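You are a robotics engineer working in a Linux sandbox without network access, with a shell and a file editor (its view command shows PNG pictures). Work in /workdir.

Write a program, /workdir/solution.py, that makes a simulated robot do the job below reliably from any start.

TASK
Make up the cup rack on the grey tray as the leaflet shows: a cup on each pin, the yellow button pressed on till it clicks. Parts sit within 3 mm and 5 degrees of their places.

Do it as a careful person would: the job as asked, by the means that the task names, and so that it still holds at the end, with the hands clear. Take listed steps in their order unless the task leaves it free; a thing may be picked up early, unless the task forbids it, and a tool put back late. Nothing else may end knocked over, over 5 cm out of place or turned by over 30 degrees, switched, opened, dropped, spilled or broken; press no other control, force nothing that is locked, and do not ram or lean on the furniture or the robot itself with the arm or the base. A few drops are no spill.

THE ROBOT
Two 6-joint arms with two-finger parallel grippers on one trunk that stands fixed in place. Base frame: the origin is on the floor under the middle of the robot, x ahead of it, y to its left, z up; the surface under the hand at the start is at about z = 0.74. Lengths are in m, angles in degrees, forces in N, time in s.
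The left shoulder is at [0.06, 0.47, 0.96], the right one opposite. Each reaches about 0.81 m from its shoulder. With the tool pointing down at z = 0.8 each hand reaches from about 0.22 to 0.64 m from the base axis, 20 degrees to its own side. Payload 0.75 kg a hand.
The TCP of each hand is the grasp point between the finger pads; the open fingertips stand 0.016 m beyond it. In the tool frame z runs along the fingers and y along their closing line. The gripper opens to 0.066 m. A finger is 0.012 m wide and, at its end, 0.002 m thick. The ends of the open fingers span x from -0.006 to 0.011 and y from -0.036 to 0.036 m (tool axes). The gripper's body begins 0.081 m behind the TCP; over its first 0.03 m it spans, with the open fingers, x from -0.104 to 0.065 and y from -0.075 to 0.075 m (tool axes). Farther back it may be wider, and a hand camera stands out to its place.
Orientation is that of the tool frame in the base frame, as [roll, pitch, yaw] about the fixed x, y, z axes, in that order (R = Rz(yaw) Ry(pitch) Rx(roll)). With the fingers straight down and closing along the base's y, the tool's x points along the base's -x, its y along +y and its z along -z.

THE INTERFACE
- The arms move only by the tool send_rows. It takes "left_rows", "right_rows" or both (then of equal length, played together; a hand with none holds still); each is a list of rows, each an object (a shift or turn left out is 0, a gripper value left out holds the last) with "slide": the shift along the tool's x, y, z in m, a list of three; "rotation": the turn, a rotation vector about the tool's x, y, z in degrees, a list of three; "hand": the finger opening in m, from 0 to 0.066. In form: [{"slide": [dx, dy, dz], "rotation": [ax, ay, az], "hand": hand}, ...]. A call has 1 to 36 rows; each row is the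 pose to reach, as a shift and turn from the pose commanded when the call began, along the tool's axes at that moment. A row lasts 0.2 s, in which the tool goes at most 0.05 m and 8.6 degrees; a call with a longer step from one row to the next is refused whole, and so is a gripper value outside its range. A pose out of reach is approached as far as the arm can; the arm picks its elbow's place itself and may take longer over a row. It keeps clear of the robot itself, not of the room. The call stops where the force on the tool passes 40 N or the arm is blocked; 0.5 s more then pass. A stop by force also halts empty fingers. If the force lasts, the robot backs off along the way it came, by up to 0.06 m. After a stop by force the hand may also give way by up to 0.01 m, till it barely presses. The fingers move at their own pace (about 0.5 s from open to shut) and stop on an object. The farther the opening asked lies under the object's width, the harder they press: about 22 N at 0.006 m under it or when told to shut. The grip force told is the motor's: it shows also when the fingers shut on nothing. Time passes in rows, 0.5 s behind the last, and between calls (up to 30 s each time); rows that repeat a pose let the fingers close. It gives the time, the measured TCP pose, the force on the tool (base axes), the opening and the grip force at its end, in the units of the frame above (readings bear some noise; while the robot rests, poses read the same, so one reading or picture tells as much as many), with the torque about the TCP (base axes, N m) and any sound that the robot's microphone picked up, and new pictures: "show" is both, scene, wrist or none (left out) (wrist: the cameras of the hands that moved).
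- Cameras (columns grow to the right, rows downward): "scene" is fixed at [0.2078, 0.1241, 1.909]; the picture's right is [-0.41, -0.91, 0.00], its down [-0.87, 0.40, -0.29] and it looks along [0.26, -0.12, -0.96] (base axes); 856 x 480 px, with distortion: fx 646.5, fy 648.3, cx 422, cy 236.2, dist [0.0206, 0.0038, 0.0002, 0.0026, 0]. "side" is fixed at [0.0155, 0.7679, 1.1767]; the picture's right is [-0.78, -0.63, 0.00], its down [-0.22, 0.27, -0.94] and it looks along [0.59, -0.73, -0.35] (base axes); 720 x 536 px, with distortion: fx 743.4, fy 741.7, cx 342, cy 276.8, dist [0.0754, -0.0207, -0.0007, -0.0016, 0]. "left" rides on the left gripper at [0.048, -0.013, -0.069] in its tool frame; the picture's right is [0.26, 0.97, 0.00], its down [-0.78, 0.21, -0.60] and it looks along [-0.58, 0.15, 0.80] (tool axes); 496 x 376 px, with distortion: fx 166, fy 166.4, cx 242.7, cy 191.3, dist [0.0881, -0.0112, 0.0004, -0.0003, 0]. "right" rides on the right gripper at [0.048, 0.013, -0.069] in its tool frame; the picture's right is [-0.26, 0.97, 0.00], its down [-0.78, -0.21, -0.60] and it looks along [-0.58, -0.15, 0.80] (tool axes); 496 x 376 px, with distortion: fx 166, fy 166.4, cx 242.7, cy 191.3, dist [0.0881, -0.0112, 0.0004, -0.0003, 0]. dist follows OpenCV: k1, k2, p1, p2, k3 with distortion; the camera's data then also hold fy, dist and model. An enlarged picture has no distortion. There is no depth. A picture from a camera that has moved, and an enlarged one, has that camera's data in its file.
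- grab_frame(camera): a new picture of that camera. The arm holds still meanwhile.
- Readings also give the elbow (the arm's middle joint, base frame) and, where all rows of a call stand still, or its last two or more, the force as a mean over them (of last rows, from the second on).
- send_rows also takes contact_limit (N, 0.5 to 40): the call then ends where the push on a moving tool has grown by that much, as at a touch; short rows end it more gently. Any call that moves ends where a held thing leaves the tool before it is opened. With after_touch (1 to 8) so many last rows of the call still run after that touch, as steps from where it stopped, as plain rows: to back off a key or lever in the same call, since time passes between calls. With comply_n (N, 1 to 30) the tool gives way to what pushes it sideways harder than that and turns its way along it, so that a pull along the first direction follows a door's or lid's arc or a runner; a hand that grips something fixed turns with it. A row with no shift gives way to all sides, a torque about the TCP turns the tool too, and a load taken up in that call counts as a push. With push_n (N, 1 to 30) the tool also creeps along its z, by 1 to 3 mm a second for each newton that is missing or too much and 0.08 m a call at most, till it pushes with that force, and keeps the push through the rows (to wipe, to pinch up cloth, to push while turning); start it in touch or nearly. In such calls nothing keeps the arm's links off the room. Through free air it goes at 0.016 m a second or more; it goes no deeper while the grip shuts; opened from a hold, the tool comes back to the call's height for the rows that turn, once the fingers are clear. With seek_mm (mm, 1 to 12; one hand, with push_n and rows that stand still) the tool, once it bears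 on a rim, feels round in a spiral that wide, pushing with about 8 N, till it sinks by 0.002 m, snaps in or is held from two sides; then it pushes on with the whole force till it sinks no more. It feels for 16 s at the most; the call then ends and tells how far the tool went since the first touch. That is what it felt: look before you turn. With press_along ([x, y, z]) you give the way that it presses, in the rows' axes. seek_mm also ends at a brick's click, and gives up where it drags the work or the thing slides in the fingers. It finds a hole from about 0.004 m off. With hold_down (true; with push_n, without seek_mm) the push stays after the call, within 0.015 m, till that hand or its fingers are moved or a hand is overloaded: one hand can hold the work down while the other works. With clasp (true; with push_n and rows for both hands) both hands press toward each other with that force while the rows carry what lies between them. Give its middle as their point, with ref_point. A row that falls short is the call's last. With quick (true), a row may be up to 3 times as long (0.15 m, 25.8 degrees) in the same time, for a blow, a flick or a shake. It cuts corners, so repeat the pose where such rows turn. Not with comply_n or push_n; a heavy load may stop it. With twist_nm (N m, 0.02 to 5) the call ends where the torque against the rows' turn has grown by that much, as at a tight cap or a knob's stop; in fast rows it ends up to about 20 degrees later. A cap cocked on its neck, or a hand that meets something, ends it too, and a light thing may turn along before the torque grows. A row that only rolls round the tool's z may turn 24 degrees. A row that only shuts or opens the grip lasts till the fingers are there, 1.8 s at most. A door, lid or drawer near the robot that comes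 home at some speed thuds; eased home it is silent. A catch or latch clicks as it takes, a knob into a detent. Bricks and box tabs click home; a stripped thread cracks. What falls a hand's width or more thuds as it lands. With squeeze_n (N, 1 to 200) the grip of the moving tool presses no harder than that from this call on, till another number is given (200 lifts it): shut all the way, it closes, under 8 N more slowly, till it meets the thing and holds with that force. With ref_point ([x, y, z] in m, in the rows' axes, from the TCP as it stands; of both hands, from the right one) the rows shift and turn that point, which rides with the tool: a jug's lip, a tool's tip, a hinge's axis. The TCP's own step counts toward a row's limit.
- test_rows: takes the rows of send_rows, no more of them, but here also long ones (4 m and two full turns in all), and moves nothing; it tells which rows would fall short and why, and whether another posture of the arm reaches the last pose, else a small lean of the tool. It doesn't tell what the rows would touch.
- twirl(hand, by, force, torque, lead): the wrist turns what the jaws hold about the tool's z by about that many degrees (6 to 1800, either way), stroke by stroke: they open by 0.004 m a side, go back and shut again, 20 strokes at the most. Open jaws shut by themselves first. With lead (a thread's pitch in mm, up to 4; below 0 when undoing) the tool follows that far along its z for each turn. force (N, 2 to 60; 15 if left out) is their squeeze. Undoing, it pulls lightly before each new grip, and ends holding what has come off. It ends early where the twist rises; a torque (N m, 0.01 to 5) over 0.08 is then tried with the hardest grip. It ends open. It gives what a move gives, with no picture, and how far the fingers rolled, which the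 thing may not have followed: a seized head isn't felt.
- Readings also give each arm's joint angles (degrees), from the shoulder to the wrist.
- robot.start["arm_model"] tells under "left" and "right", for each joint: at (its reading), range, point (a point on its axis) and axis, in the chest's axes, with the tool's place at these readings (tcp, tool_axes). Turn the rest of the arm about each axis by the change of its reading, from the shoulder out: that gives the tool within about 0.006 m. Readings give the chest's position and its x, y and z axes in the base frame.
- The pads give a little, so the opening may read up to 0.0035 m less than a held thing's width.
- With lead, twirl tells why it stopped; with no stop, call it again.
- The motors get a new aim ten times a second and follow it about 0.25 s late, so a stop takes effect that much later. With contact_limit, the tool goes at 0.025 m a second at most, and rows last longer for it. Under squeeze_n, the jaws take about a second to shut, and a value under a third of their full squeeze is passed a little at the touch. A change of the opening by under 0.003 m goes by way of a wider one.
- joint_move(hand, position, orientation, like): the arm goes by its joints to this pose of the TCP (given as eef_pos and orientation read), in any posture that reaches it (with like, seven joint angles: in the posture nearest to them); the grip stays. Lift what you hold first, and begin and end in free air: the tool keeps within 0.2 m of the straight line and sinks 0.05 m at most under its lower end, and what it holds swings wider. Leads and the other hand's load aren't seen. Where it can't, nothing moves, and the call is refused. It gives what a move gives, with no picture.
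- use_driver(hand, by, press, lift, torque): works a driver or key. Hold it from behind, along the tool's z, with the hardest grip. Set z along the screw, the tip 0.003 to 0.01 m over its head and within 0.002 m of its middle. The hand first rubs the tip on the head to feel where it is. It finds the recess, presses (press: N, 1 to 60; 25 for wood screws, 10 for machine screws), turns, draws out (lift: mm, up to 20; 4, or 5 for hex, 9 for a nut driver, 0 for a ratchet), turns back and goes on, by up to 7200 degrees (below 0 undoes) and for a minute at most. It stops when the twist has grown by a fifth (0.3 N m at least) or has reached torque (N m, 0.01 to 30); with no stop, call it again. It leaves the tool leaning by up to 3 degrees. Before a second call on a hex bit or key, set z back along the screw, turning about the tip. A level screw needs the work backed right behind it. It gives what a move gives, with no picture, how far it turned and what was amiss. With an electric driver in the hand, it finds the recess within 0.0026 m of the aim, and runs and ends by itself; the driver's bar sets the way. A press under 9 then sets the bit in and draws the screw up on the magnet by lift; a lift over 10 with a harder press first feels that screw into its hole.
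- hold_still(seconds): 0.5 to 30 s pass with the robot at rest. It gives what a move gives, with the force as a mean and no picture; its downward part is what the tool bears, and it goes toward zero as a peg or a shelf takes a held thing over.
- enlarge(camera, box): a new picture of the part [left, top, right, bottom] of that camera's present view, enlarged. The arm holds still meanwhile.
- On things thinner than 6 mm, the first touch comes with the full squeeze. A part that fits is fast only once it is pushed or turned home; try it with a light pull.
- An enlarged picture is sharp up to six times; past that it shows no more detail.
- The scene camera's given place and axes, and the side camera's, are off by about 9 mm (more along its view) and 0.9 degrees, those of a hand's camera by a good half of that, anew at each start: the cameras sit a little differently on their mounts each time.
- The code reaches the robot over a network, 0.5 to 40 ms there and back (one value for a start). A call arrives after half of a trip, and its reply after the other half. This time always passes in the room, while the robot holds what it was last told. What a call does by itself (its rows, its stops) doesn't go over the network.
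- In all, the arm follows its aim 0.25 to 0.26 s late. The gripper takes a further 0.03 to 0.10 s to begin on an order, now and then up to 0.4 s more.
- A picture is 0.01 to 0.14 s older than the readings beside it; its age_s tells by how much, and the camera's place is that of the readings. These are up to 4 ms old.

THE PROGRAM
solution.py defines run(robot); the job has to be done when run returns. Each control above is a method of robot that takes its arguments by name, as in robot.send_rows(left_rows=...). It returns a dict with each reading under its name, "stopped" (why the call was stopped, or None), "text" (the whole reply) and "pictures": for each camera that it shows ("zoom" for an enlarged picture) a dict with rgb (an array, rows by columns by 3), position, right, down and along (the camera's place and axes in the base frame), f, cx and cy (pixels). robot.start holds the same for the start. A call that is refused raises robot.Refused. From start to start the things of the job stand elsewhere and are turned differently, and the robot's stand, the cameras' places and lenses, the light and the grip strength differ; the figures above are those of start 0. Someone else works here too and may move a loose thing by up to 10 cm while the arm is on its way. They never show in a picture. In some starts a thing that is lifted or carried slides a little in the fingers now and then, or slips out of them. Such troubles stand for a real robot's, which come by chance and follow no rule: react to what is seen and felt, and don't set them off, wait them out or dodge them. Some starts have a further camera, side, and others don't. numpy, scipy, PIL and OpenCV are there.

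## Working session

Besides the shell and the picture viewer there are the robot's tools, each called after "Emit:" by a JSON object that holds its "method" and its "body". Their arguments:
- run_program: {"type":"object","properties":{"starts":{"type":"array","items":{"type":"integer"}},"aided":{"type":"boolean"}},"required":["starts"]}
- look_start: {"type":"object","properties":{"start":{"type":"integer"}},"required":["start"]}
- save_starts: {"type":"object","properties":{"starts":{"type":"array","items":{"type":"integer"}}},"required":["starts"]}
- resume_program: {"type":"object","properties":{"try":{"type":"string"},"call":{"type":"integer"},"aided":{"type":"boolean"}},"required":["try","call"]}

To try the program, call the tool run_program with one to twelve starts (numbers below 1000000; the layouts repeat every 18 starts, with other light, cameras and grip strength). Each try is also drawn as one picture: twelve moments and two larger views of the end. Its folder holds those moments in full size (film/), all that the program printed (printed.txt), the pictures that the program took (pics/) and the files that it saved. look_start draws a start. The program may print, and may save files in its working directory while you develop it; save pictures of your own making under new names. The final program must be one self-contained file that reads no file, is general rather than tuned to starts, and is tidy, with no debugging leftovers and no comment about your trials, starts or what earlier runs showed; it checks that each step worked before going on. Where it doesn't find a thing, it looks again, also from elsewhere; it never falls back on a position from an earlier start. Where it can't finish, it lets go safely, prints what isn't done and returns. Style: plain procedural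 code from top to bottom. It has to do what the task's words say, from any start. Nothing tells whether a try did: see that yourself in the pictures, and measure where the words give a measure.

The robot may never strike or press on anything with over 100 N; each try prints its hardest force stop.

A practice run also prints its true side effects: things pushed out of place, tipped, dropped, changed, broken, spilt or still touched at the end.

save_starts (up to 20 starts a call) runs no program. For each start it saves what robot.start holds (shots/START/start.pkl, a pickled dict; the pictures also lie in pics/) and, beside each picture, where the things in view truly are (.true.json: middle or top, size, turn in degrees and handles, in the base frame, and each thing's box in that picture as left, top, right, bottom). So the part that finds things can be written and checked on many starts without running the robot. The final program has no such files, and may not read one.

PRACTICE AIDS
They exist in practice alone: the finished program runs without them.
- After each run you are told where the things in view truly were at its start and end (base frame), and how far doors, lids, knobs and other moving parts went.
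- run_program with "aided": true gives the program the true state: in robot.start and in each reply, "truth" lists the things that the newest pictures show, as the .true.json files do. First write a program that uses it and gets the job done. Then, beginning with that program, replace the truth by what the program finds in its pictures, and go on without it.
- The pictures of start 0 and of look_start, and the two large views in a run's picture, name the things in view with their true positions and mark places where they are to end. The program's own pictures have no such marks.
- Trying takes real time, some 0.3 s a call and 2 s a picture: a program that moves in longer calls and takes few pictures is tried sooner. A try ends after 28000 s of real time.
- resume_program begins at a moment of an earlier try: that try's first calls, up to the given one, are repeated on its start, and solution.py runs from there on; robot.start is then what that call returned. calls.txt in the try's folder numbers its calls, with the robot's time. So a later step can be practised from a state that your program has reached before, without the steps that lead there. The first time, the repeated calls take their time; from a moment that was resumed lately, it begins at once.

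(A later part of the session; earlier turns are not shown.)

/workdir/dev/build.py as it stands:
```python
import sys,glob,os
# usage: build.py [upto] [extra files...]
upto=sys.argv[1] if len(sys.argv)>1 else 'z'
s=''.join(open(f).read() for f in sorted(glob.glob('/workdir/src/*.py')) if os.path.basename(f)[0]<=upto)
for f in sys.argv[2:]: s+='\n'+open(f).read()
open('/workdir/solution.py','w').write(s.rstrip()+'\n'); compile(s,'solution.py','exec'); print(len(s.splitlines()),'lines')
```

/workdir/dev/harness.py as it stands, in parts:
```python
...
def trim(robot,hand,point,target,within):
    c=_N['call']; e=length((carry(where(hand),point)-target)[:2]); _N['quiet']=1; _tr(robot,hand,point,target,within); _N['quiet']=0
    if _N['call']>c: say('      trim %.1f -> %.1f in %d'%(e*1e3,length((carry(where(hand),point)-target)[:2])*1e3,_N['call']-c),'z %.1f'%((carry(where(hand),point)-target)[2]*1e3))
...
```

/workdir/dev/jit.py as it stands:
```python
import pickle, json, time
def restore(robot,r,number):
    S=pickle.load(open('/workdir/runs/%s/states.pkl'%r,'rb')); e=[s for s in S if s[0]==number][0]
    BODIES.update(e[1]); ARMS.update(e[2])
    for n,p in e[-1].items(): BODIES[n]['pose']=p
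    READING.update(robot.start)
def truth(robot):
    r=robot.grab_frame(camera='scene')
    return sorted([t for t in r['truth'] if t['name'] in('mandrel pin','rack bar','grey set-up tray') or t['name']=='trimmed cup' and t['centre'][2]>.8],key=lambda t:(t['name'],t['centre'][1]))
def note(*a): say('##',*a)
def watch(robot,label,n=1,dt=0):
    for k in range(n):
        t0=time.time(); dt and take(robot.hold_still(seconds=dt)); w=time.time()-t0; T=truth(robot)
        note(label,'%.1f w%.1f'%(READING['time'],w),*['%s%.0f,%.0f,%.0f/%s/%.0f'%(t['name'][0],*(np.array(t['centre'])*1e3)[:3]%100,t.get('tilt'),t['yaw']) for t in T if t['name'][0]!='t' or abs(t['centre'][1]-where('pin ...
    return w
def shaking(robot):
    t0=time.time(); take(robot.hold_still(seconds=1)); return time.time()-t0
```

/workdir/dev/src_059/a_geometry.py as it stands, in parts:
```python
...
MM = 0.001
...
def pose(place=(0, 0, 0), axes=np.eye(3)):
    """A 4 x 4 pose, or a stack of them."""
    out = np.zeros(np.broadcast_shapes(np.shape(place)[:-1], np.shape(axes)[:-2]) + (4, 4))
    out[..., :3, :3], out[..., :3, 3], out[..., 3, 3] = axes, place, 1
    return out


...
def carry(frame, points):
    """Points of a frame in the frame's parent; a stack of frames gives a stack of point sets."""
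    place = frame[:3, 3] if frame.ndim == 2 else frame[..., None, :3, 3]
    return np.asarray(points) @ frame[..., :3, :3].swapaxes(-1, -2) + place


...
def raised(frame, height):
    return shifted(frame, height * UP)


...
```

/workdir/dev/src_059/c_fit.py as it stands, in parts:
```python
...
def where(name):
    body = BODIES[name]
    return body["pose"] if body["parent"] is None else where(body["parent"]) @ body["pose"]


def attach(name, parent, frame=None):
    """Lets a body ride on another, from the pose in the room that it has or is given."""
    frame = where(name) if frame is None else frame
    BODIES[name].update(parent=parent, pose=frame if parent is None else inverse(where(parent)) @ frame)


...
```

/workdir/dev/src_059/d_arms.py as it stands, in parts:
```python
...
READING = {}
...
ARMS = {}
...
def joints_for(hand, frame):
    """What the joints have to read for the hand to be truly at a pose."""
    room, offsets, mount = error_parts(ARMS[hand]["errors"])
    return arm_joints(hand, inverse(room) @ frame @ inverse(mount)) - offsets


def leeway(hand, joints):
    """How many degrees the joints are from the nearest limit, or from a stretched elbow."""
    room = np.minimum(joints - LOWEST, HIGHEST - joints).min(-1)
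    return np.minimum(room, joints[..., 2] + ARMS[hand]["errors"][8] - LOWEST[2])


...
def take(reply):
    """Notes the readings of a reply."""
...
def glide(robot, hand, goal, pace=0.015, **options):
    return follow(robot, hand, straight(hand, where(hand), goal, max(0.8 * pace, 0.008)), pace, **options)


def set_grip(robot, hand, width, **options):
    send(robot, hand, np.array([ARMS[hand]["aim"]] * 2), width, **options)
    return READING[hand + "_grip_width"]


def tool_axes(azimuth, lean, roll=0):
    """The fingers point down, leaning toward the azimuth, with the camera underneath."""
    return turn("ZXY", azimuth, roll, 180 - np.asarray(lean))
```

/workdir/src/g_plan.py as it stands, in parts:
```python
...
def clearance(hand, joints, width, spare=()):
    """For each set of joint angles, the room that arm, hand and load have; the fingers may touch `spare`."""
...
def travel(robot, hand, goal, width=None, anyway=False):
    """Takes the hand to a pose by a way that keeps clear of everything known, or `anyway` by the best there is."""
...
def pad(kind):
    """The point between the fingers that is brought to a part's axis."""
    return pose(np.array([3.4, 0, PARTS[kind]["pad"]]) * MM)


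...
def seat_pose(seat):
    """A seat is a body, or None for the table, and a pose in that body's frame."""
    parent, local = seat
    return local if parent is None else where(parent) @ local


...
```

```bash
cd /workdir; awk '/>> try_plan cost=0.6 hand=right name=cup 4/{p=1} p{print} /== survey/{if(p)exit}' runs/059_start319/trace.txt | cut -c1-250 | grep -v "try_pose\|find\|  err \[" | sed -n 8,40p;  grep "== survey" runs/059_start319/trace.txt | sed -n 14,17p | cut -c1-400
```

```text
[147 c461 1292s]   locate right 0.79 step [-0.1 -0.2  0.  -0.   0.  -0. ] sd [0.6 0.6 0.2 0.1 0.1 0.2] tray:67/0.7 bar:43/0.8 button:75/0.8 pin 1:42/0.7 cup 2:57/0.8 cup 3:55/0.8 cup 4:306/0.9
[147 c462 1293s]     send_rows r {'n': 2} t676 [348.5  41.2 805.3] F [-2.6, -1.3, 2.7] w58.0 0.0   
[147 c463 1295s]       trim 2.6 -> 0.5 in 1 z -0.7
[147 c463 1295s] << approach True
[147 c464 1296s]     send_rows r {'n': 2} t678 [349.6  39.2 804.3] F [-2.2, -3.0, 0.7] w41.5 33.4   
[147 c465 1300s]     send_rows r {'n': 14} t682 [349.3  35.7 840. ] F [2.5, 2.7, -5.3] w39.8 32.5   
[147 c465 1300s] << pick True
[148 c466 1302s]   locate cup 4 0.46 step [-0.5 -1.9 -2.2 -0.4  0.8 -0. ] sd [0.4 0.5 0.4 0.4 0.4 1.5] cup 4:133/0.5
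[149 c466 1303s]   locate cup 4 0.81 step [ -0.9  -2.2 -15.5   1.1   0.3   0. ] sd [0.3 0.3 0.3 0.3 0.3 1.5] cup 4:120/0.8
[149 c466 1303s] << SLID cup 4 True [ -0.9  -2.2 -15.5   1.1   0.3]
[149 c467 1309s]     send_rows r {'n': 22} t685 [ 374.5  -26.9 1013.8] F [1.3, 0.8, 3.8] w0.0 25.7 stopped in row 10 (right hand): the held thing left the tool; the commanded pose is now the measured one  
[149 c467 1309s] << travel (False, 'right')
[149 c468 1314s]     send_rows r {'squeeze_n': 200, 'n': 2} t686 [ 375.1  -27.4 1011.1] F [1.6, 0.0, 2.1] w54.8 0.1   
[149 c469 1322s]     send_rows r {'n': 10} t689 [ 359.8  -47.3 1074.6] F [0.3, 0.4, -3.6] w54.8 0.0   
[149 c469 1322s] << try_plan (False, 'cup 4')
[149 c470 1324s]     joint_move r {} t689 [ 360.8  -46.7 1068.9] F [0.8, -0.4, 2.5] w54.8 0.0   
[149 c471 1346s]     send_rows r {'n': 36} t697 [ 157.9 -779.4 1065.8] F [-0.5, 5.7, -4.1] w54.8 0.1   
[149 c472 1349s]     send_rows r {'n': 1} t698 [ 157.9 -779.5 1066. ] F [-1.3, 6.3, -3.4] w54.8 0.1   
[149 c472 1349s] << travel (True, 'right')
[149 c473 1351s] << changed_places [[0.33750000000000013, -0.29750000000001076], [0.5350000000000004, -0.2900000000000109], [0.36250000000000016, 0.042499999999982], [0.4350000000000002, -0.11500000000001465], [0.5125000000000003, -0.1125000000000147
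[150 c479 1387s]   locate cup 4 0.86 step [-0.5  0.3 -0.2  0.3  0.6 -0. ] sd [2.4 1.3 0.6 0.7 1.2 0. ] cup 4:95/0.9
[151 c479 1388s]   locate cup 4 0.86 step [-0.6  0.3 -0.2  0.4  0.7 -0. ] sd [2.4 1.3 0.6 0.7 1.2 0. ] cup 4:95/0.9
[152 c479 1388s]   locate cup 4 0.86 step [-0.5  0.3 -0.2  0.4  0.7  0. ] sd [2.4 1.3 0.6 0.7 1.2 0. ] cup 4:95/0.9
[153 c479 1388s]   locate cup 4 0.64 step [-1.1 -0.  -0.4 -1.8  1.6 -0. ] sd [2.6 0.9 0.7 0.9 2.2 0. ] cup 4:66/0.7
[154 c479 1388s]   locate cup 4 0.58 step [ 0.1  0.4 -0.   2.  -0.2 -0. ] sd [2.7 0.9 0.9 0.7 2.  0. ] cup 4:82/0.6
[155 c479 1389s]   locate cup 4 0.57 step [ 0.5 -0.1  0.3  0.2 -0.7 -0. ] sd [2.4 0.9 1.  1.5 1.2 0. ] cup 4:59/0.6
[156 c481 1429s] == survey tray:141/0.63 leaflet:147/0.85 block:81/0.79 cup 1:25/0.97 cup 2:23/0.96 cup 3:26/0.95 cup 5:83/0.25!! pin 1:114/0.25!! pin 2:115/0.31!! pin 3:118/0.29!! pin 4:114/0.77 pin 5:114/0.27!! button:74/0.69 pin 1:117/0.30!! pin 1
[156 c481 1429s] == survey tray:141/0.63 leaflet:147/0.85 block:81/0.79 cup 1:25/0.97 cup 2:23/0.96 cup 3:26/0.95 cup 5:83/0.25!! pin 1:114/0.25!! pin 2:115/0.31!! pin 3:118/0.29!! pin 4:114/0.77 pin 5:114/0.27!! button:74/0.69 pin 1:117/0.30!! pin 1:114/0.27!! pin 1:112/0.34!! pin 1:114/0.25!! pin 2:117/0.30!! pin 2:114/0.27!! pin 2:112/0.34!! pin 2:114/0.25!! pin 3:117/0.30!! pin 3:114/0.27!! pi
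[206 c549 1713s] == survey tray:158/0.50 leaflet:147/0.85 block:82/0.77 cup 1:25/0.97 cup 2:23/0.96 cup 3:26/0.95 cup 4:22/0.93 pin 5:183/0.05!! pin 5:181/0.03!! pin 5:182/0.04!! pin 5:185/0.04!! pin 5:183/0.03!! pin 4:114/0.16!! bar:289/0.48 button:72/0.66 pin 4:117/0.26!! pin 4:59/0.27!! pin 4:61/0.21!! pin 4:114/0.16!! pin 4:53/0.24!! pin 5:117/0.26!! pin 5:59/0.27!! pin 5:61/0.21!! pin 5:114/0
[229 c591 1907s] == survey tray:157/0.53 leaflet:147/0.85 block:77/0.80 pin 1:42/0.74 cup 1:25/0.97 pin 2:43/0.74 cup 2:23/0.96 pin 3:42/0.78 cup 3:26/0.95 cup 4:22/0.93 cup 5:23/0.62 pin 4:183/0.04!! pin 4:181/0.03!! pin 4:182/0.04!! pin 4:185/0.04!! pin 4:183/0.03!! pin 5:183/0.04!! pin 5:181/0.03!! pin 5:182/0.04!! pin 5:185/0.04!! pin 5:183/0.03!! bar:289/0.48 button:73/0.68 pin 4:115/0.24!! p
[255 c660 2165s] == survey tray:163/0.55 leaflet:147/0.85 block:82/0.77 pin 1:42/0.71 cup 1:25/0.97 pin 2:42/0.73 cup 2:23/0.96 pin 3:41/0.77 cup 3:26/0.92 cup 4:22/0.92 cup 5:31/0.53 pin 5:183/0.04!! pin 5:181/0.03!! pin 5:182/0.05!! pin 5:185/0.04!! pin 5:183/0.03!! pin 4:53/0.79 button:73/0.68 pin 5:115/0.12!! pin 5:51/0.76 LOST []
```

```bash
cd /workdir; cat > dev/e9.py <<'E'
def brief(robot,label,n=1,dt=0):
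    for k in range(n):
        t0=time.time(); dt and take(robot.hold_still(seconds=dt)); w=time.time()-t0; T=truth(robot)
        P=[t for t in T if t['name'][0]=='m']; B=[t for t in T if t['name'][0] in 'rg']
        note(label,'t%.1f w%.1f'%(READING['time'],w),'tilt',[int(t['tilt']) for t in P],'z',[int(round(t['centre'][2]*1e3-832)) for t in P],[(t['name'][0],int(t['tilt']),[int(round(c*1e3))%100 for c in t['centre']]) for t in B])
    return max([t['tilt'] for t in P])
def run(robot):
    restore(robot,'056_start311',152); hand='right'; seat=('bar',pose((0,0,MM))); name='pin 1'; arm=ARMS[hand]
    set_grip(robot,hand,0,squeeze_n=200); P=where(hand)
    trim(robot,hand,pad('pin')[:3,3],carry(P,pad('pin')[:3,3])+P[:3,1]*0.006,0.001); brief(robot,'tilted')
    set_grip(robot,hand,33*MM); brief(robot,'open',2,0.5)
    arm.update(holds=None,bears=0); attach(name,'bar',seat_pose(seat))
    glide(robot,hand,P@pose((-0.006,0,-0.01)),0.012); glide(robot,hand,P@pose((-0.01,0,-0.093)),0.012); brief(robot,'back')
    G=pose(carry(where('bar'),(-0.010,0.035,18*MM)),tool_axes(20,48))@pose((-0.0034,0,-0.016))
    note('room',clearance(hand,joints_for(hand,raised(G,0.003))[None],0,['bar']),leeway(hand,joints_for(hand,G)))
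    note(travel(robot,hand,G@pose((0,0,-0.04)),0,True)); brief(robot,'near')
    glide(robot,hand,raised(G,0.003),0.015)
    for push in (10,20,30):
        arm['bears']=-push; glide(robot,hand,raised(G,-0.003),0.005,free=False); note(READING['right_wrist_force'],where(hand)[:3,3]*1e3-G[:3,3]*1e3); brief(robot,'press %d'%push,3,0.5)
    arm['bears']=0; glide(robot,hand,raised(G,0.0),0.005,free=False); glide(robot,hand,G@pose((0,0,-0.05))); brief(robot,'off',3,1)
E
python3 dev/build.py z dev/jit.py dev/e9.py dev/harness.py
```

```text
2151 lines
```

Emit:
{"method": "resume_program", "body": {"try": "056_start311", "call": 472, "aided": true}}

```text
start 311: the program ran to its end; ended at 681 s after 53 calls; force stops 3, the hardest at 40 N; side effects: mk pin3 is still touched; picture: runs/060_start311/film.png
truly, at the start (base frame, m): rack bar middle [0.625, 0.072, 0.749], turned -92.0 degrees; mandrel pin middle [0.507, -0.229, 0.824], turned -121.0 degrees; trimmed cup middle [0.664, 0.358, 0.784], turned -37.0 degrees; mandrel pin middle [0.558, -0.261, 0.824], turned -121.0 degrees; trimmed cup middle [0.58, 0.426, 0.784], turned -80.0 degrees; mandrel pin middle [0.609, -0.292, 0.824], turned -121.0 degrees; trimmed cup middle [0.451, 0.327, 0.784], turned -86.0 degrees; mandrel pin middle [0.501, -0.296, 0.824], turned -121.0 degrees; trimmed cup middle [0.527, 0.329, 0.784], turned -174.0 degrees; mandrel pin middle [0.552, -0.328, 0.824], turned -121.0 degrees; trimmed cup middle [0.307, 0.366, 0.784], turned 175.0 degrees; lot button middle [0.383, -0.172, 0.748], turned -121.0 degrees; grey set-up tray middle [0.488, 0.01, 0.761], turned -90.0 degrees; pin block middle [0.542, -0.286, 0.755], turned -121.0 degrees
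truly, at the end (base frame, m): rack bar middle [0.488, 0.011, 0.769], turned -90.0 degrees; mandrel pin middle [0.488, 0.081, 0.832], turned -13.0 degrees; trimmed cup middle [0.664, 0.358, 0.784], turned -37.0 degrees; mandrel pin middle [0.489, -0.059, 0.832], turned 102.0 degrees; trimmed cup middle [0.58, 0.426, 0.784], turned -80.0 degrees; mandrel pin middle [0.487, 0.011, 0.832], turned 154.0 degrees; trimmed cup middle [0.451, 0.327, 0.784], turned -86.0 degrees; mandrel pin middle [0.038, 0.099, 0.153], turned 71.0 degrees; trimmed cup middle [0.527, 0.329, 0.784], turned -174.0 degrees; mandrel pin middle [0.144, 0.022, 0.748], turned -54.0 degrees; trimmed cup middle [0.307, 0.366, 0.784], turned 175.0 degrees; lot button middle [0.441, 0.115, 0.766], turned -44.0 degrees; grey set-up tray middle [0.487, 0.01, 0.761], turned -90.0 degrees; leaflet middle [0.802, -0.004, 0.873], turned -84.0 degrees; pin block middle [0.542, -0.286, 0.755], turned -121.0 degrees; brown mailer right front ear middle [0.376, 0.925, 0.741], turned to -0.0 degrees (shut 90.0, open 0.0)
truly, parts that move: brown mailer right front ear turns from 90 (shut) to 0 (open) degrees: -0 at the start, -0 to -0 on the way, -0 at the end
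```

```bash
cd /workdir; grep -E "##|stopped" runs/060_start311/trace.txt | cut -c1-200
```

```text
[0 c12 17s] ## tilted t640.6 w0.0 tilt [0, 0, 2, 0, 0] z [0, 0, 1, 0, 0] [('g', 0, [87, 10, 61]), ('r', 0, [87, 9, 69])]
[0 c15 24s] ## open t643.9 w2.2 tilt [3, 7, 2, 6, 1] z [2, 3, 1, 3, 2] [('g', 0, [87, 8, 61]), ('r', 2, [88, 8, 70])]
[0 c17 27s] ## open t645.0 w2.0 tilt [2, 2, 1, 2, 1] z [1, 2, 1, 3, 1] [('g', 0, [87, 8, 61]), ('r', 0, [87, 9, 69])]
[0 c20 37s] ## back t649.1 w0.0 tilt [11, 5, 2, 4, 1] z [10, 1, 1, 1, 1] [('g', 0, [84, 9, 61]), ('r', 0, [84, 10, 69])]
[0 c20 37s] ## room [0.] 13.423656505317993
[0 c22 47s] ## True
[0 c23 49s] ## near t654.5 w0.0 tilt [6, 5, 90, 0, 1] z [2, 1, -84, 1, 2] [('g', 0, [84, 7, 61]), ('r', 0, [84, 8, 69])]
[0 c25 53s]     send_rows r {'n': 9} t658 [465.5  43.9 795.9] F [0.4, 1.1, -0.7] w0.0 0.1 stopped in row 5 (right hand): the force on the tool passed its limit at 40 N (the readings are from after the
[0 c25 53s] ## [0.4, 1.1, -0.7] [1.9 3.  5.1]
[0 c27 57s] ## press 10 t658.5 w1.6 tilt [4, 2, 90, 5, 5] z [2, 2, -84, 2, 3] [('g', 0, [84, 7, 61]), ('r', 0, [84, 8, 69])]
[0 c29 60s] ## press 10 t659.6 w2.1 tilt [1, 1, 90, 1, 1] z [0, 1, -84, 1, 1] [('g', 0, [86, 9, 61]), ('r', 1, [85, 10, 69])]
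[0 c31 63s] ## press 10 t660.7 w1.7 tilt [0, 3, 90, 3, 3] z [1, 1, -84, 1, 1] [('g', 0, [86, 8, 61]), ('r', 0, [85, 8, 69])]
[0 c32 67s]     send_rows r {'n': 5} t662 [459.7  43.6 794.4] F [-0.6, -0.4, -0.6] w0.0 0.1 stopped in row 5 (right hand): the force on the tool passed its limit at 40 N (the readings are from after t
[0 c32 67s] ## [-0.6, -0.4, -0.6] [-3.9  2.7  3.6]
[0 c34 70s] ## press 20 t663.4 w1.7 tilt [5, 4, 90, 5, 3] z [1, 1, -84, 1, 1] [('g', 0, [85, 9, 61]), ('r', 0, [85, 8, 69])]
[0 c36 73s] ## press 20 t664.5 w1.6 tilt [3, 3, 90, 3, 0] z [1, 1, -84, 1, 1] [('g', 0, [86, 9, 61]), ('r', 0, [86, 8, 69])]
[0 c38 76s] ## press 20 t665.5 w1.6 tilt [1, 0, 90, 2, 2] z [1, 1, -84, 2, 2] [('g', 0, [86, 10, 61]), ('r', 0, [86, 10, 69])]
[0 c39 79s] ## [0.8, 1.7, 9.5] [2.8 6.4 2.9]
[0 c40 81s]     hold_still r {'seconds': 0.5} t668 [468.3  46.3 794.9] F [1.4, 3.4, -0.9] w0.0 0.1 stopped (right hand): the force on the tool passed its limit at 40 N (the readings are from after the
[0 c41 82s] ## press 30 t668.2 w2.1 tilt [6, 2, 90, 4, 95] z [4, 2, -84, 3, -78] [('g', 0, [87, 11, 61]), ('r', 1, [87, 11, 70])]
[0 c43 86s] ## press 30 t669.3 w1.6 tilt [6, 5, 90, 5, 33] z [4, 1, -84, 1, -387] [('g', 0, [87, 9, 61]), ('r', 0, [87, 10, 69])]
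[0 c45 89s] ## press 30 t670.4 w1.5 tilt [4, 1, 90, 4, 95] z [1, 1, -84, 1, -679] [('g', 0, [87, 9, 61]), ('r', 1, [87, 8, 69])]
[0 c49 97s] ## off t678.2 w1.1 tilt [0, 0, 90, 0, 95] z [0, 0, -84, 0, -679] [('g', 0, [87, 10, 61]), ('r', 0, [88, 11, 69])]
[0 c51 100s] ## off t679.8 w1.1 tilt [0, 0, 90, 0, 95] z [0, 0, -84, 0, -679] [('g', 0, [87, 10, 61]), ('r', 0, [88, 11, 69])]
[0 c53 102s] ## off t681.4 w1.0 tilt [0, 0, 90, 0, 95] z [0, 0, -84, 0, -679] [('g', 0, [87, 10, 61]), ('r', 0, [88, 11, 69])]
```

```bash
cd /workdir; ls; ls dev; wc -l src/*.py; python3 dev/build.py; wc -l solution.py
```

```text
__pycache__
dev
pics
runs
shots
solution.py
src
start0
a.log
a.png
ab.py
act.py
b.log
b.png
ba.py
build.py
but.log
case.json
cup.log
cups.py
dbg.py
drift.py
e1.py
e2.py
e3.py
e4.py
e5.py
e6.py
e7.py
e8.py
e9.py
ed1.py
explib.py
fix1.py
harness.py
jit.py
mon.log
mont.py
o1.txt
o2.txt
ov.py
plot.py
prof.py
pv.py
res.py
solution_017.py
speed.py
src_037
src_038
src_040
src_053
src_056
src_059
steps
sub.py
sum.sh
sv.py
t1.py
t10.py
t11.py
t12.py
t13.py
t14.py
t15.py
t16.py
t17.out
t17.py
t18.py
t19.py
t2.pkl
t2.py
t20.py
t21.py
t22.py
t23.py
t24.py
t25.py
t26.py
t27.out
t27.py
t28.py
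t29.py
t3.py
t30.py
t31.py
t32.py
t33.py
t34.py
t35.py
t36.py
t37.py
t38.py
t39.py
t4.py
t40.py
t41.py
t42.py
t43.py
t44.py
t45.py
t46.py
t47.py
t48.py
t49.pkl
t49.py
t5.py
t50.py
t51.py
t52.py
t53.py
t6.py
t7.py
t8.py
t9.py
tlog.py
trim.py
w0.pkl
watch.py
x1.py
x2.py
x3.py
x4.py
x5.py
xlib.py
xs.py
z0.pkl
   85 src/a_geometry.py
  166 src/b_shapes.py
  332 src/c_fit.py
  244 src/d_arms.py
  103 src/e_look.py
  335 src/g_plan.py
  336 src/h_handle.py
  287 src/i_survey.py
  126 src/j_job.py
 2014 total
2014 lines
2014 solution.py
```

```bash
cd /workdir; cat src/j_job.py; cat src/h_handle.py
```

```text
# ---------------------------------------------------------------- the job

RELAY_COST = 5


def table_spots(name):
    """Free places on the table, between the two arms, as seats; the roomiest near the middle come first."""
    spots = np.array([(x, y, TABLE) for x in np.arange(0.27, 0.48, 0.04) for y in np.arange(-0.2, 0.21, 0.04)])
    room = gap(spots[:, None] + np.outer((0.015, 0.06), UP), [name], 0.06)
    order = np.argsort(length(spots - (0.35, 0, TABLE)) - 5 * room)
    return [(None, pose(spot)) for spot in spots[order[room[order] > 0.04]]]


def cheapest(plans):
    return min([{"cost": np.inf}, *plans], key=itemgetter("cost"))


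def plan_relay(names, relays, goals):
    """The first of two moves that take one of some like parts to a goal."""
    tolls = [RELAY_COST + plan_round(names[0], seat_pose(relay), goals)["cost"] for relay in relays]
    return cheapest(plan_round(name, where(name), relays, tolls) for name in names)


def plan_righting(name):
    """The move that stands a fallen part up, or else one that lays it so that the next move can."""
    kind, spots = BODIES[name]["kind"], table_spots(name)
    goals = spots[:36:3]
    if kind == "pin":
        goals = [seat for seat in seats(kind) * (undone()[0] == kind) + sockets() if not lost(seat[0]) and not sitter(seat)]
    best = plan_round(name, where(name), goals)
    if best["cost"] < RELAY_COST + 7:
        return best
    frames = [laid(kind, frame[:3, 3], azimuth, PARTS[kind]["lies"])
              for _, frame in spots[:24:6] for azimuth in range(0, 360, 45)]
    relays = [(None, frame) for frame in frames if gap(corners_of(name, raised(frame, 0.01))[None], [name])[0] > 0.02]
    return cheapest([best, plan_relay([name], relays, goals)])


def plan_clearing():
    """A move to a free place for a cup that would be hard to get at behind the full rack, if there is one."""
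    add_body("full rack", "full rack", pose(), "tray")
    cups = [name for name in named("cup") if not lost(name) and not fallen(name) and not BODIES[name]["parent"]]
    hard = [name for name in cups if plan_round(name, where(name), [(None, where(name))])["cost"] > 8 and SETBACKS[name] < 2]
    del BODIES["full rack"]
    return cheapest(plan_round(name, where(name), table_spots(name)[:3]) for name in hard)


def plan_next(kind):
    """The move that fills the outermost empty seat; where no hand reaches both ends, the first half of it."""
    order = seats(kind)
    if kind == "pin" and not any(map(sitter, order)):
        best = plan_clearing()
        if "hand" in best:
            SETBACKS[best["name"]] += 1
            return best
    first = next(number for number, seat in enumerate(order) if not sitter(seat))
    goal, later = order[first], order[first + 1:]
    loose = [name for name in named(kind) if not lost(name) and not fallen(name) and name not in map(sitter, order)]
    passing = [sitter(seat) for seat in later if kind == "pin" and sitter(seat)]
    best = cheapest(plan_round(name, where(name), [goal]) for name in loose + passing)
    if best["cost"] < RELAY_COST + 2 or not loose:
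        return best
    relays = [seat for seat in later[::-1] if not sitter(seat)][:2] if kind == "pin" else table_spots(loose[0])[:4]
    return cheapest([best, plan_relay(loose, relays, [goal])])


def mount_bar(robot):
    """Sets the bar into the cradles; where it lies too far off to be lifted, it is first drawn nearer."""
    seat = seats("bar")[0]
    if (where("bar")[:3, 1] @ where("tray")[:3, 1]) < 0:
        attach("bar", None, where("bar") @ pose(axes=turn("z", 180)))
    plan = plan_bar(where("bar"), seat_pose(seat))
    if plan["cost"] > 6 and SETBACKS["slides"] < 3:
        slide = plan_slide(seat_pose(seat), plan["cost"] - 1.5)
        if "end" in slide:
            SETBACKS["slides"] += 1
            return slide_bar(robot, slide)
    return try_plan(robot, dict(plan, seat=seat))


def try_plan(robot, plan):
    """Carries a plan out; one that fails is dearer the next time."""
    if "hand" not in plan:
        return False
    if move_part(robot, plan, plan["seat"]):
        return True
    SETBACKS.update([(plan["name"], plan["hand"]), (plan["name"], plan["hand"], plan["lean"])])
    return False


def undone():
    """The kinds of part that are not all in their places, in the leaflet's order."""
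    return [kind for kind in PARTS if sum(bool(sitter(seat)) for seat in seats(kind)) < len(named(kind))]


def next_step(robot):
    """Does the next thing that is due, with fallen parts first where they are in reach; tells whether it worked."""
    kind = undone()[0]
    if lost("tray"):
        return False
    plan = cheapest(plan_righting(name) for name in standing() if fallen(name))
    if plan["cost"] < 20:
        return try_plan(robot, plan)
    if kind == "bar":
        return not lost("bar") and mount_bar(robot)
    return try_plan(robot, cheapest([plan, plan_next(kind)]))


def run(robot):
    set_up_arms(robot)
    set_up_things(robot)
    look_from_above(robot)
    for hand in HANDS:
        any(look_with_hand(robot, hand, swing) for swing in (-42, -20, -60, 0))
    failures = 0
    for _ in range(60):
        survey(robot)
        if not undone() or failures > 6:
            break
        failures = 0 if next_step(robot) else failures + 1
    for hand in HANDS:
        park(robot, hand)
    for kind in undone():
        print(f"Not done: {len(named(kind)) - sum(bool(sitter(seat)) for seat in seats(kind))} x {kind} not in place.")
# ---------------------------------------------------------------- taking and setting down

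def corners_of(name, frame=None):
    corners = np.vstack([part["corners"] for part in SHAPES[BODIES[name]["kind"]]["solids"]])
    return carry(where(name) if frame is None else frame, corners)


def miss(hand, goal, point):
    """How far a point of the hand is from where it would be with the hand at the goal."""
    return carry(where(hand), point) - carry(goal, point)


def trim(robot, hand, point, target, within):
    """Brings a point of the hand sideways to a target, by small steps of the two joints that follow most finely."""
    arm, pair = ARMS[hand], np.eye(6)[[0, 4]]
    for _ in range(10):
        places = carry(true_pose(hand, arm["joints"] + np.vstack([0.01 * pair, np.zeros(6)])), [point])[:, 0, :2]
        error, rates = target[:2] - places[2], (places[:2] - places[2]) / 0.01
        if length(error) < within or not arm["aim known"]:
            break
        step = np.clip(np.linalg.solve(rates @ rates.T + (0.6 * MM) ** 2 * np.eye(2), rates @ error), -1, 1)
        step *= np.abs(step) > (0.025, 0.07)
        way = np.r_[np.sign(step[0]) or arm["way"][0], arm["way"][1:]]
        aim = arm_joints(hand, arm["aim"]) + 0.8 * step @ pair + (way - arm["way"]) * PLAY
        send(robot, hand, arm_chain(hand, np.array([aim] * 2))[2])
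        lag = arm["lag"] + (aim_for(hand, arm["joints"], way) - aim) * pair.sum(0)
        arm.update(way=way, lag=np.clip(lag, *LAG_RANGE))


def steer(robot, hand, goal, point, within, height=2 * MM):
    """Takes the hand to a pose, with one point of it sideways within that distance of where it should be."""
    for _ in range(3):
        glide(robot, hand, goal, 0.012)
        error = miss(hand, goal, point)
        if abs(error[2]) < height and length(error[:2]) < 5 * MM:
            break
    trim(robot, hand, point, carry(goal, point), within)


def holding(hand, kind):
    return abs(READING[hand + "_grip_width"] / MM - PARTS[kind]["width"] - 1) < 6


def see_load(hand, views):
    """Finds how the held part lies in the fingers, through which it may have slid; tells whether it was found."""
    name = ARMS[hand]["holds"]
    before, grip = BODIES[name]["pose"], where(hand) @ pad(BODIES[name]["kind"])
    near = slack_about(name, grip, slack((2, 0.6, 2), (1.5, 4, 1.5)))
    far = slack_about(name, grip, slack((5, 1, 5), (3, 10, 3)))
    best, frame = 0.46, before
    for spread, tries in ((near, 2000), (near + slack((0, 0, 18), 0), 6000), (far + slack((0, 0, 12), 0), 12000)):
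        if best < 0.68:
            BODIES[name]["pose"] = before
            share = overall(locate(views, [name], {name: spread}, 0.72, 3, tries)[0])
            if share > best + 0.04:
                best, frame = share, BODIES[name]["pose"]
    BODIES[name]["pose"] = frame
    return best > 0.5


def count_holes(view):
    """The loose bar looks much the same one hole further on, so it is tried there too; tells whether it stays."""
    frames, ratings = where("bar") @ pose(np.outer((0, -70, 70), (0, MM, 0))), []
    for frame in frames:
        attach("bar", None, frame)
        shown, share = fit([view], ["bar"], {"bar": looseness("bar", 1)}, (2, 1.5))[0]["bar"]
        ratings.append(shown * (share - 0.5))
    attach("bar", None, frames[np.argmax(ratings)])
    return np.argmax(ratings) == 0


def see_part(robot, hand, name, give):
    """Looks at a standing part with a hand's camera; tells whether it is there."""
    views = hand_views(robot, hand, None if name == "bar" else corners_of(name))
    matches = sight(hand, views, name, looseness(name, give))
    return name in matches and matches[name][1] > 0.5 and (name != "bar" or count_holes(views[0]))


def approach(robot, plan, opening):
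    """Brings the open hand to its planned pose on a part, looking twice; tells whether the part is there."""
    hand, name, grip = plan["hand"], plan["name"], plan["grip"]
    kind = BODIES[name]["kind"]
    back, middle = stand_off(kind, plan["height"]), pad(kind)[:3, 3]
    if not park(robot, HANDS[hand == "left"]) or not travel(robot, hand, where(name) @ grip @ back, opening):
        return False
    if not see_part(robot, hand, name, 4):
        return False
    joints = joints_for(hand, where(name) @ grip)
    if leeway(hand, joints) < -5 or clearance(hand, joints[None], opening, [name])[0] < -MM:
        return False
    steer(robot, hand, where(name) @ grip @ twist(0.8 * untwist(back)), middle, 3 * MM, 4 * MM)
    glide(robot, hand, where(name) @ grip @ pose((0, 0, -11 * MM)))
    if not see_part(robot, hand, name, 1.5):
        glide(robot, hand, where(hand) @ back)
        return False
    steer(robot, hand, where(name) @ grip @ pose((0, 0, -6 * MM * ("end" in plan))), middle, 1.3 * MM, 1.5 * MM)
    return True


def pick(robot, plan):
    """Takes a part as planned and lifts it; gives the seat that it came from, if it is in the hand."""
    hand, name = plan["hand"], plan["name"]
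    kind = BODIES[name]["kind"]
    if not approach(robot, plan, PARTS[kind]["opening"] * MM):
        return None
    resting, home = where(name), (BODIES[name]["parent"], BODIES[name]["pose"])
    set_grip(robot, hand, 0)
    if holding(hand, kind):
        start = where(hand)
        attach(name, hand, start @ inverse(plan["hold"]))
        ARMS[hand]["holds"] = name
        if kind == "bar":
            start = resting @ plan["tip"] @ plan["hold"]
            ARMS[hand]["bears"] = 2
            glide(robot, hand, start, free=False)
        ARMS[hand]["bears"] = PARTS[kind]["weight"]
        any(glide(robot, hand, raised(start, PARTS[kind]["lift"] * MM), 0.006) for _ in range(3))
        if holding(hand, kind):
            return home
        attach(name, home[0], resting)
    let_go(robot, hand, plan)
    return None


def slide_bar(robot, plan):
    """Draws the bar over the table with the fingertips in two of its holes."""
    hand = plan["hand"]
    if not approach(robot, plan, OPEN):
        return False
    glide(robot, hand, where("bar") @ plan["grip"], 0.005, free=False)
    ARMS[hand]["bears"] = -4
    glide(robot, hand, where("bar") @ plan["grip"], 0.005, free=False)
    attach("bar", hand)
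    glide(robot, hand, plan["end"] @ plan["grip"], 0.008, free=False)
    attach("bar", None, pose((*where("bar")[:2, 3], TABLE), turn("z", heading(where("bar")[:3, 0]))))
    ARMS[hand]["bears"] = 0
    glide(robot, hand, raised(where(hand), 0.015), 0.008, free=False)
    glide(robot, hand, where(hand) @ pose((0, 0, -0.035)))
    return see_part(robot, hand, "bar", 8)


def over_seat(hand, seat, height):
    """The hand's pose that has its load at a height over a seat."""
    return raised(seat_pose(seat), height) @ inverse(BODIES[ARMS[hand]["holds"]]["pose"])


def height_over(name, seat):
    return where(name)[2, 3] - seat_pose(seat)[2, 3]


def off_seat(name, seat):
    """How far a part is from its seat: the bar by the height of its ends, the others by their feet."""
    if name == "bar":
        return np.abs(carry(inverse(seat_pose(seat)) @ where(name), [(0, -0.17, 0), (0, 0.17, 0)])[:, 2]).max()
    return length(where(name)[:3, 3] - seat_pose(seat)[:3, 3])


def look_over(robot, hand, seat):
    """Finds the held part in the hand and the hand over the seat; tells whether the seat is there."""
    name = ARMS[hand]["holds"]
    kind = BODIES[name]["kind"]
    around = carry(seat_pose(seat), [(x, y, depth_of(kind, seat)) for x in (-0.03, 0.03) for y in (-0.03, 0.03)])
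    views = hand_views(robot, hand, None if kind == "bar" else np.vstack([around, where(name)[:3, 3]]))
    if not see_load(hand, views):
        return False
    root = lineage(seat[0])[-1] if seat[0] else None
    matches = sight(hand, views, root, slack((1.5, 1.5, 0), (0, 0, 0.5)))
    return not root or (overall({name: matches.get(name, (0, 0)) for name in with_riders(root)}) > 0.5
                        and matches.get(seat[0], (0, 1))[1] > 0.3)


def centre(robot, hand, seat):
    """Brings the held part, by sight, to just over the mouth of its seat; tells whether it is there."""
    name = ARMS[hand]["holds"]
    kind = BODIES[name]["kind"]
    within = PARTS[kind]["within"] * MM if seat[0] else 4 * MM
    for height, allowed in ((12 * MM, 3 * within), (4 * MM, within)):
        if not holding(hand, kind) or not look_over(robot, hand, seat):
            return False
        steer(robot, hand, over_seat(hand, seat, depth_of(kind, seat) + height), BODIES[name]["pose"][:3, 3],
              allowed, 2 * MM + height / 4)
    return True


def slip_on(robot, hand, seat):
    """Lets a cup down its pin till it hangs just over the flange, clear of the pin; tells whether it got there."""
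    name = ARMS[hand]["holds"]
    for height in (40 * MM, 5 * MM):
        inside = (depth_of("cup", seat) - 10 * MM - height) / 2 * UP
        steer(robot, hand, over_seat(hand, seat, height), carry(BODIES[name]["pose"], inside), 0.8 * MM, 6 * MM)
        look_over(robot, hand, seat)
    for _ in range(5):
        ends = carry(inverse(seat_pose(seat)) @ where(name), [0 * inside, 2 * inside])[:, :2]
        if length(ends).max() < MM or not holding(hand, "cup"):
            break
        if length(ends[1] - ends[0]) > 1.3 * MM:
            glide(robot, hand, over_seat(hand, seat, 5 * MM), 0.005)
        trim(robot, hand, carry(BODIES[name]["pose"], inside), seat_pose(seat)[:3, 3], 0.5 * MM)
        look_over(robot, hand, seat)
    return off_seat(name, seat) < 15 * MM


def set_down(robot, hand, seat):
    """Rests the held part lightly in or on its seat; tells whether it is seen to be there."""
    name = ARMS[hand]["holds"]
    kind = BODIES[name]["kind"]
    if depth_of(kind, seat) > 20 * MM:
        glide(robot, hand, over_seat(hand, seat, 4 * MM), 0.01, free=False)
    ARMS[hand]["bears"] = PARTS[kind]["rests"]
    glide(robot, hand, over_seat(hand, seat, -3 * MM), 0.003, free=False)
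    look_over(robot, hand, seat)
    return off_seat(name, seat) < (6 if seat[0] else 18) * MM


def lower(robot, hand, seat):
    """Brings the centred part down into or onto its seat; tells whether it is seen to be there, and else lifts it again."""
    name = ARMS[hand]["holds"]
    kind = BODIES[name]["kind"]
    depth = depth_of(kind, seat)
    finish = slip_on if kind == "cup" and seat[0] else set_down
    glide(robot, hand, over_seat(hand, seat, max(depth - 11 * MM, -2 * MM)), 0.005, free=False)
    entered = height_over(name, seat) < (depth - 5 * MM if seat[0] else 15 * MM)
    if entered and finish(robot, hand, seat) and holding(hand, kind):
        return True
    ARMS[hand]["bears"] = PARTS[kind]["weight"]
    glide(robot, hand, raised(where(hand), depth + 16 * MM - height_over(name, seat)), 0.008)
    return False


def plumb(robot, hand, seat):
    """A pin that is let go aslant rocks back and shakes the rack; so it is first held lightly and set upright."""
    name = ARMS[hand]["holds"]
    set_grip(robot, hand, 0, squeeze_n=1)
    for _ in range(4):
        look_over(robot, hand, seat)
        held = carry(BODIES[name]["pose"], (inverse(BODIES[name]["pose"]) @ pad("pin"))[2, 3] * UP)
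        target = (seat_pose(seat)[:3, 3] + carry(where(name), depth_of("pin", seat) * UP)) / 2
        if length((carry(where(hand), held) - target)[:2]) < 0.72 * MM:
            break
        trim(robot, hand, held, target, 0.45 * MM)


def press(robot, hand, seat):
    """Pushes the held button down, harder and harder, till it clicks; tells whether it did."""
    goal = shifted(where(hand), seat_pose(seat)[:3, 3] - where("button")[:3, 3] - 2 * MM * UP)
    for push in range(3, 22, 3):
        if not clicked():
            ARMS[hand]["bears"] = -push
            glide(robot, hand, goal, 0.005, free=False)
    return clicked()


def clicked():
    return bool(SOUNDS) and SOUNDS[-1] != "pop"


def let_go(robot, hand, plan):
    """Takes the load off the arm, opens the fingers and backs off.

    They open by stages, so that nothing is jolted, except from a cup that hangs clear on its pin.
    """
    kind = BODIES[plan["name"]]["kind"]
    if abs(ARMS[hand]["bears"]) > 4:
        ARMS[hand]["bears"] = 0
        glide(robot, hand, where(hand), 0.008, free=False)
    if holding(hand, kind) and not (kind == "cup" and BODIES[plan["name"]]["parent"]):
        set_grip(robot, hand, set_grip(robot, hand, 0, squeeze_n=1) + 4 * MM)
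    set_grip(robot, hand, (PARTS[kind]["opening"] - 3) * MM, squeeze_n=200)
    ARMS[hand].update(holds=None, bears=0)
    glide(robot, hand, where(hand) @ stand_off(kind, plan["height"]), 0.012)


def spin_for(hand, seat, planned):
    """Chooses, for the way in which a round part really lies in the hand, from which side to set it down."""
    name = ARMS[hand]["holds"]
    held = inverse(BODIES[name]["pose"])
    cost, grip = round_station(hand, name, seat_pose(seat), depth_of(BODIES[name]["kind"], seat) + 20 * MM, held)
    if not np.isfinite(cost):
        grip = pose(axes=turn("z", facing(planned) - facing(held))) @ held
    BODIES[name]["pose"] = inverse(grip)


def put(robot, hand, seat, planned):
    """Carries the held part to a seat and sets it there, still held; tells whether that worked.

    A miss may turn the part in the fingers, so the way to the seat is planned anew for each attempt.
    """
    kind, blind = BODIES[ARMS[hand]["holds"]]["kind"], 0
    for _ in range(10):
        if not holding(hand, kind) or blind > 1:
            break
        see_load(hand, hand_views(robot, hand))
        if kind in ROUND:
            spin_for(hand, seat, planned)
        if travel(robot, hand, over_seat(hand, seat, depth_of(kind, seat) + (24 + 12 * blind) * MM)):
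            if not centre(robot, hand, seat):
                blind += 1
            elif lower(robot, hand, seat):
                return True
    return False


def is_seated(robot, hand, name, seat):
    """Looks whether a part that was let go lies as it should; if not, it counts as loose where it is."""
    if not seat[0]:
        see_part(robot, hand, name, 3)
        return True
    views = hand_views(robot, hand, None if name == "bar" else corners_of(name))
    matches = sight(hand, views, name, slack((1.5, 1.5, 4), (1, 1, 0.5)))
    if name in matches and matches[name][1] > 0.5 and off_seat(name, seat) > 4 * MM:
        attach(name, None)
        return False
    attach(name, seat[0], seat_pose(seat))
    return True


def move_part(robot, plan, seat):
    """Takes a part to a seat, or else back to where it came from; tells whether it got to the seat."""
    hand, name = plan["hand"], plan["name"]
    home = pick(robot, plan)
    if not home:
        return False
    SOUNDS.clear()
    done = put(robot, hand, seat, plan["hold"]) and (name != "button" or not seat[0] or press(robot, hand, seat))
    if not done and holding(hand, BODIES[name]["kind"]):
        seat = home
        put(robot, hand, home, plan["grip"])
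    if not holding(hand, BODIES[name]["kind"]):
        attach(name, None, NOWHERE)
        let_go(robot, hand, plan)
        return False
    if BODIES[name]["kind"] == "pin" and seat[0]:
        plumb(robot, hand, seat)
    attach(name, seat[0], seat_pose(seat))
    let_go(robot, hand, plan)
    return is_seated(robot, hand, name, seat) and done
```

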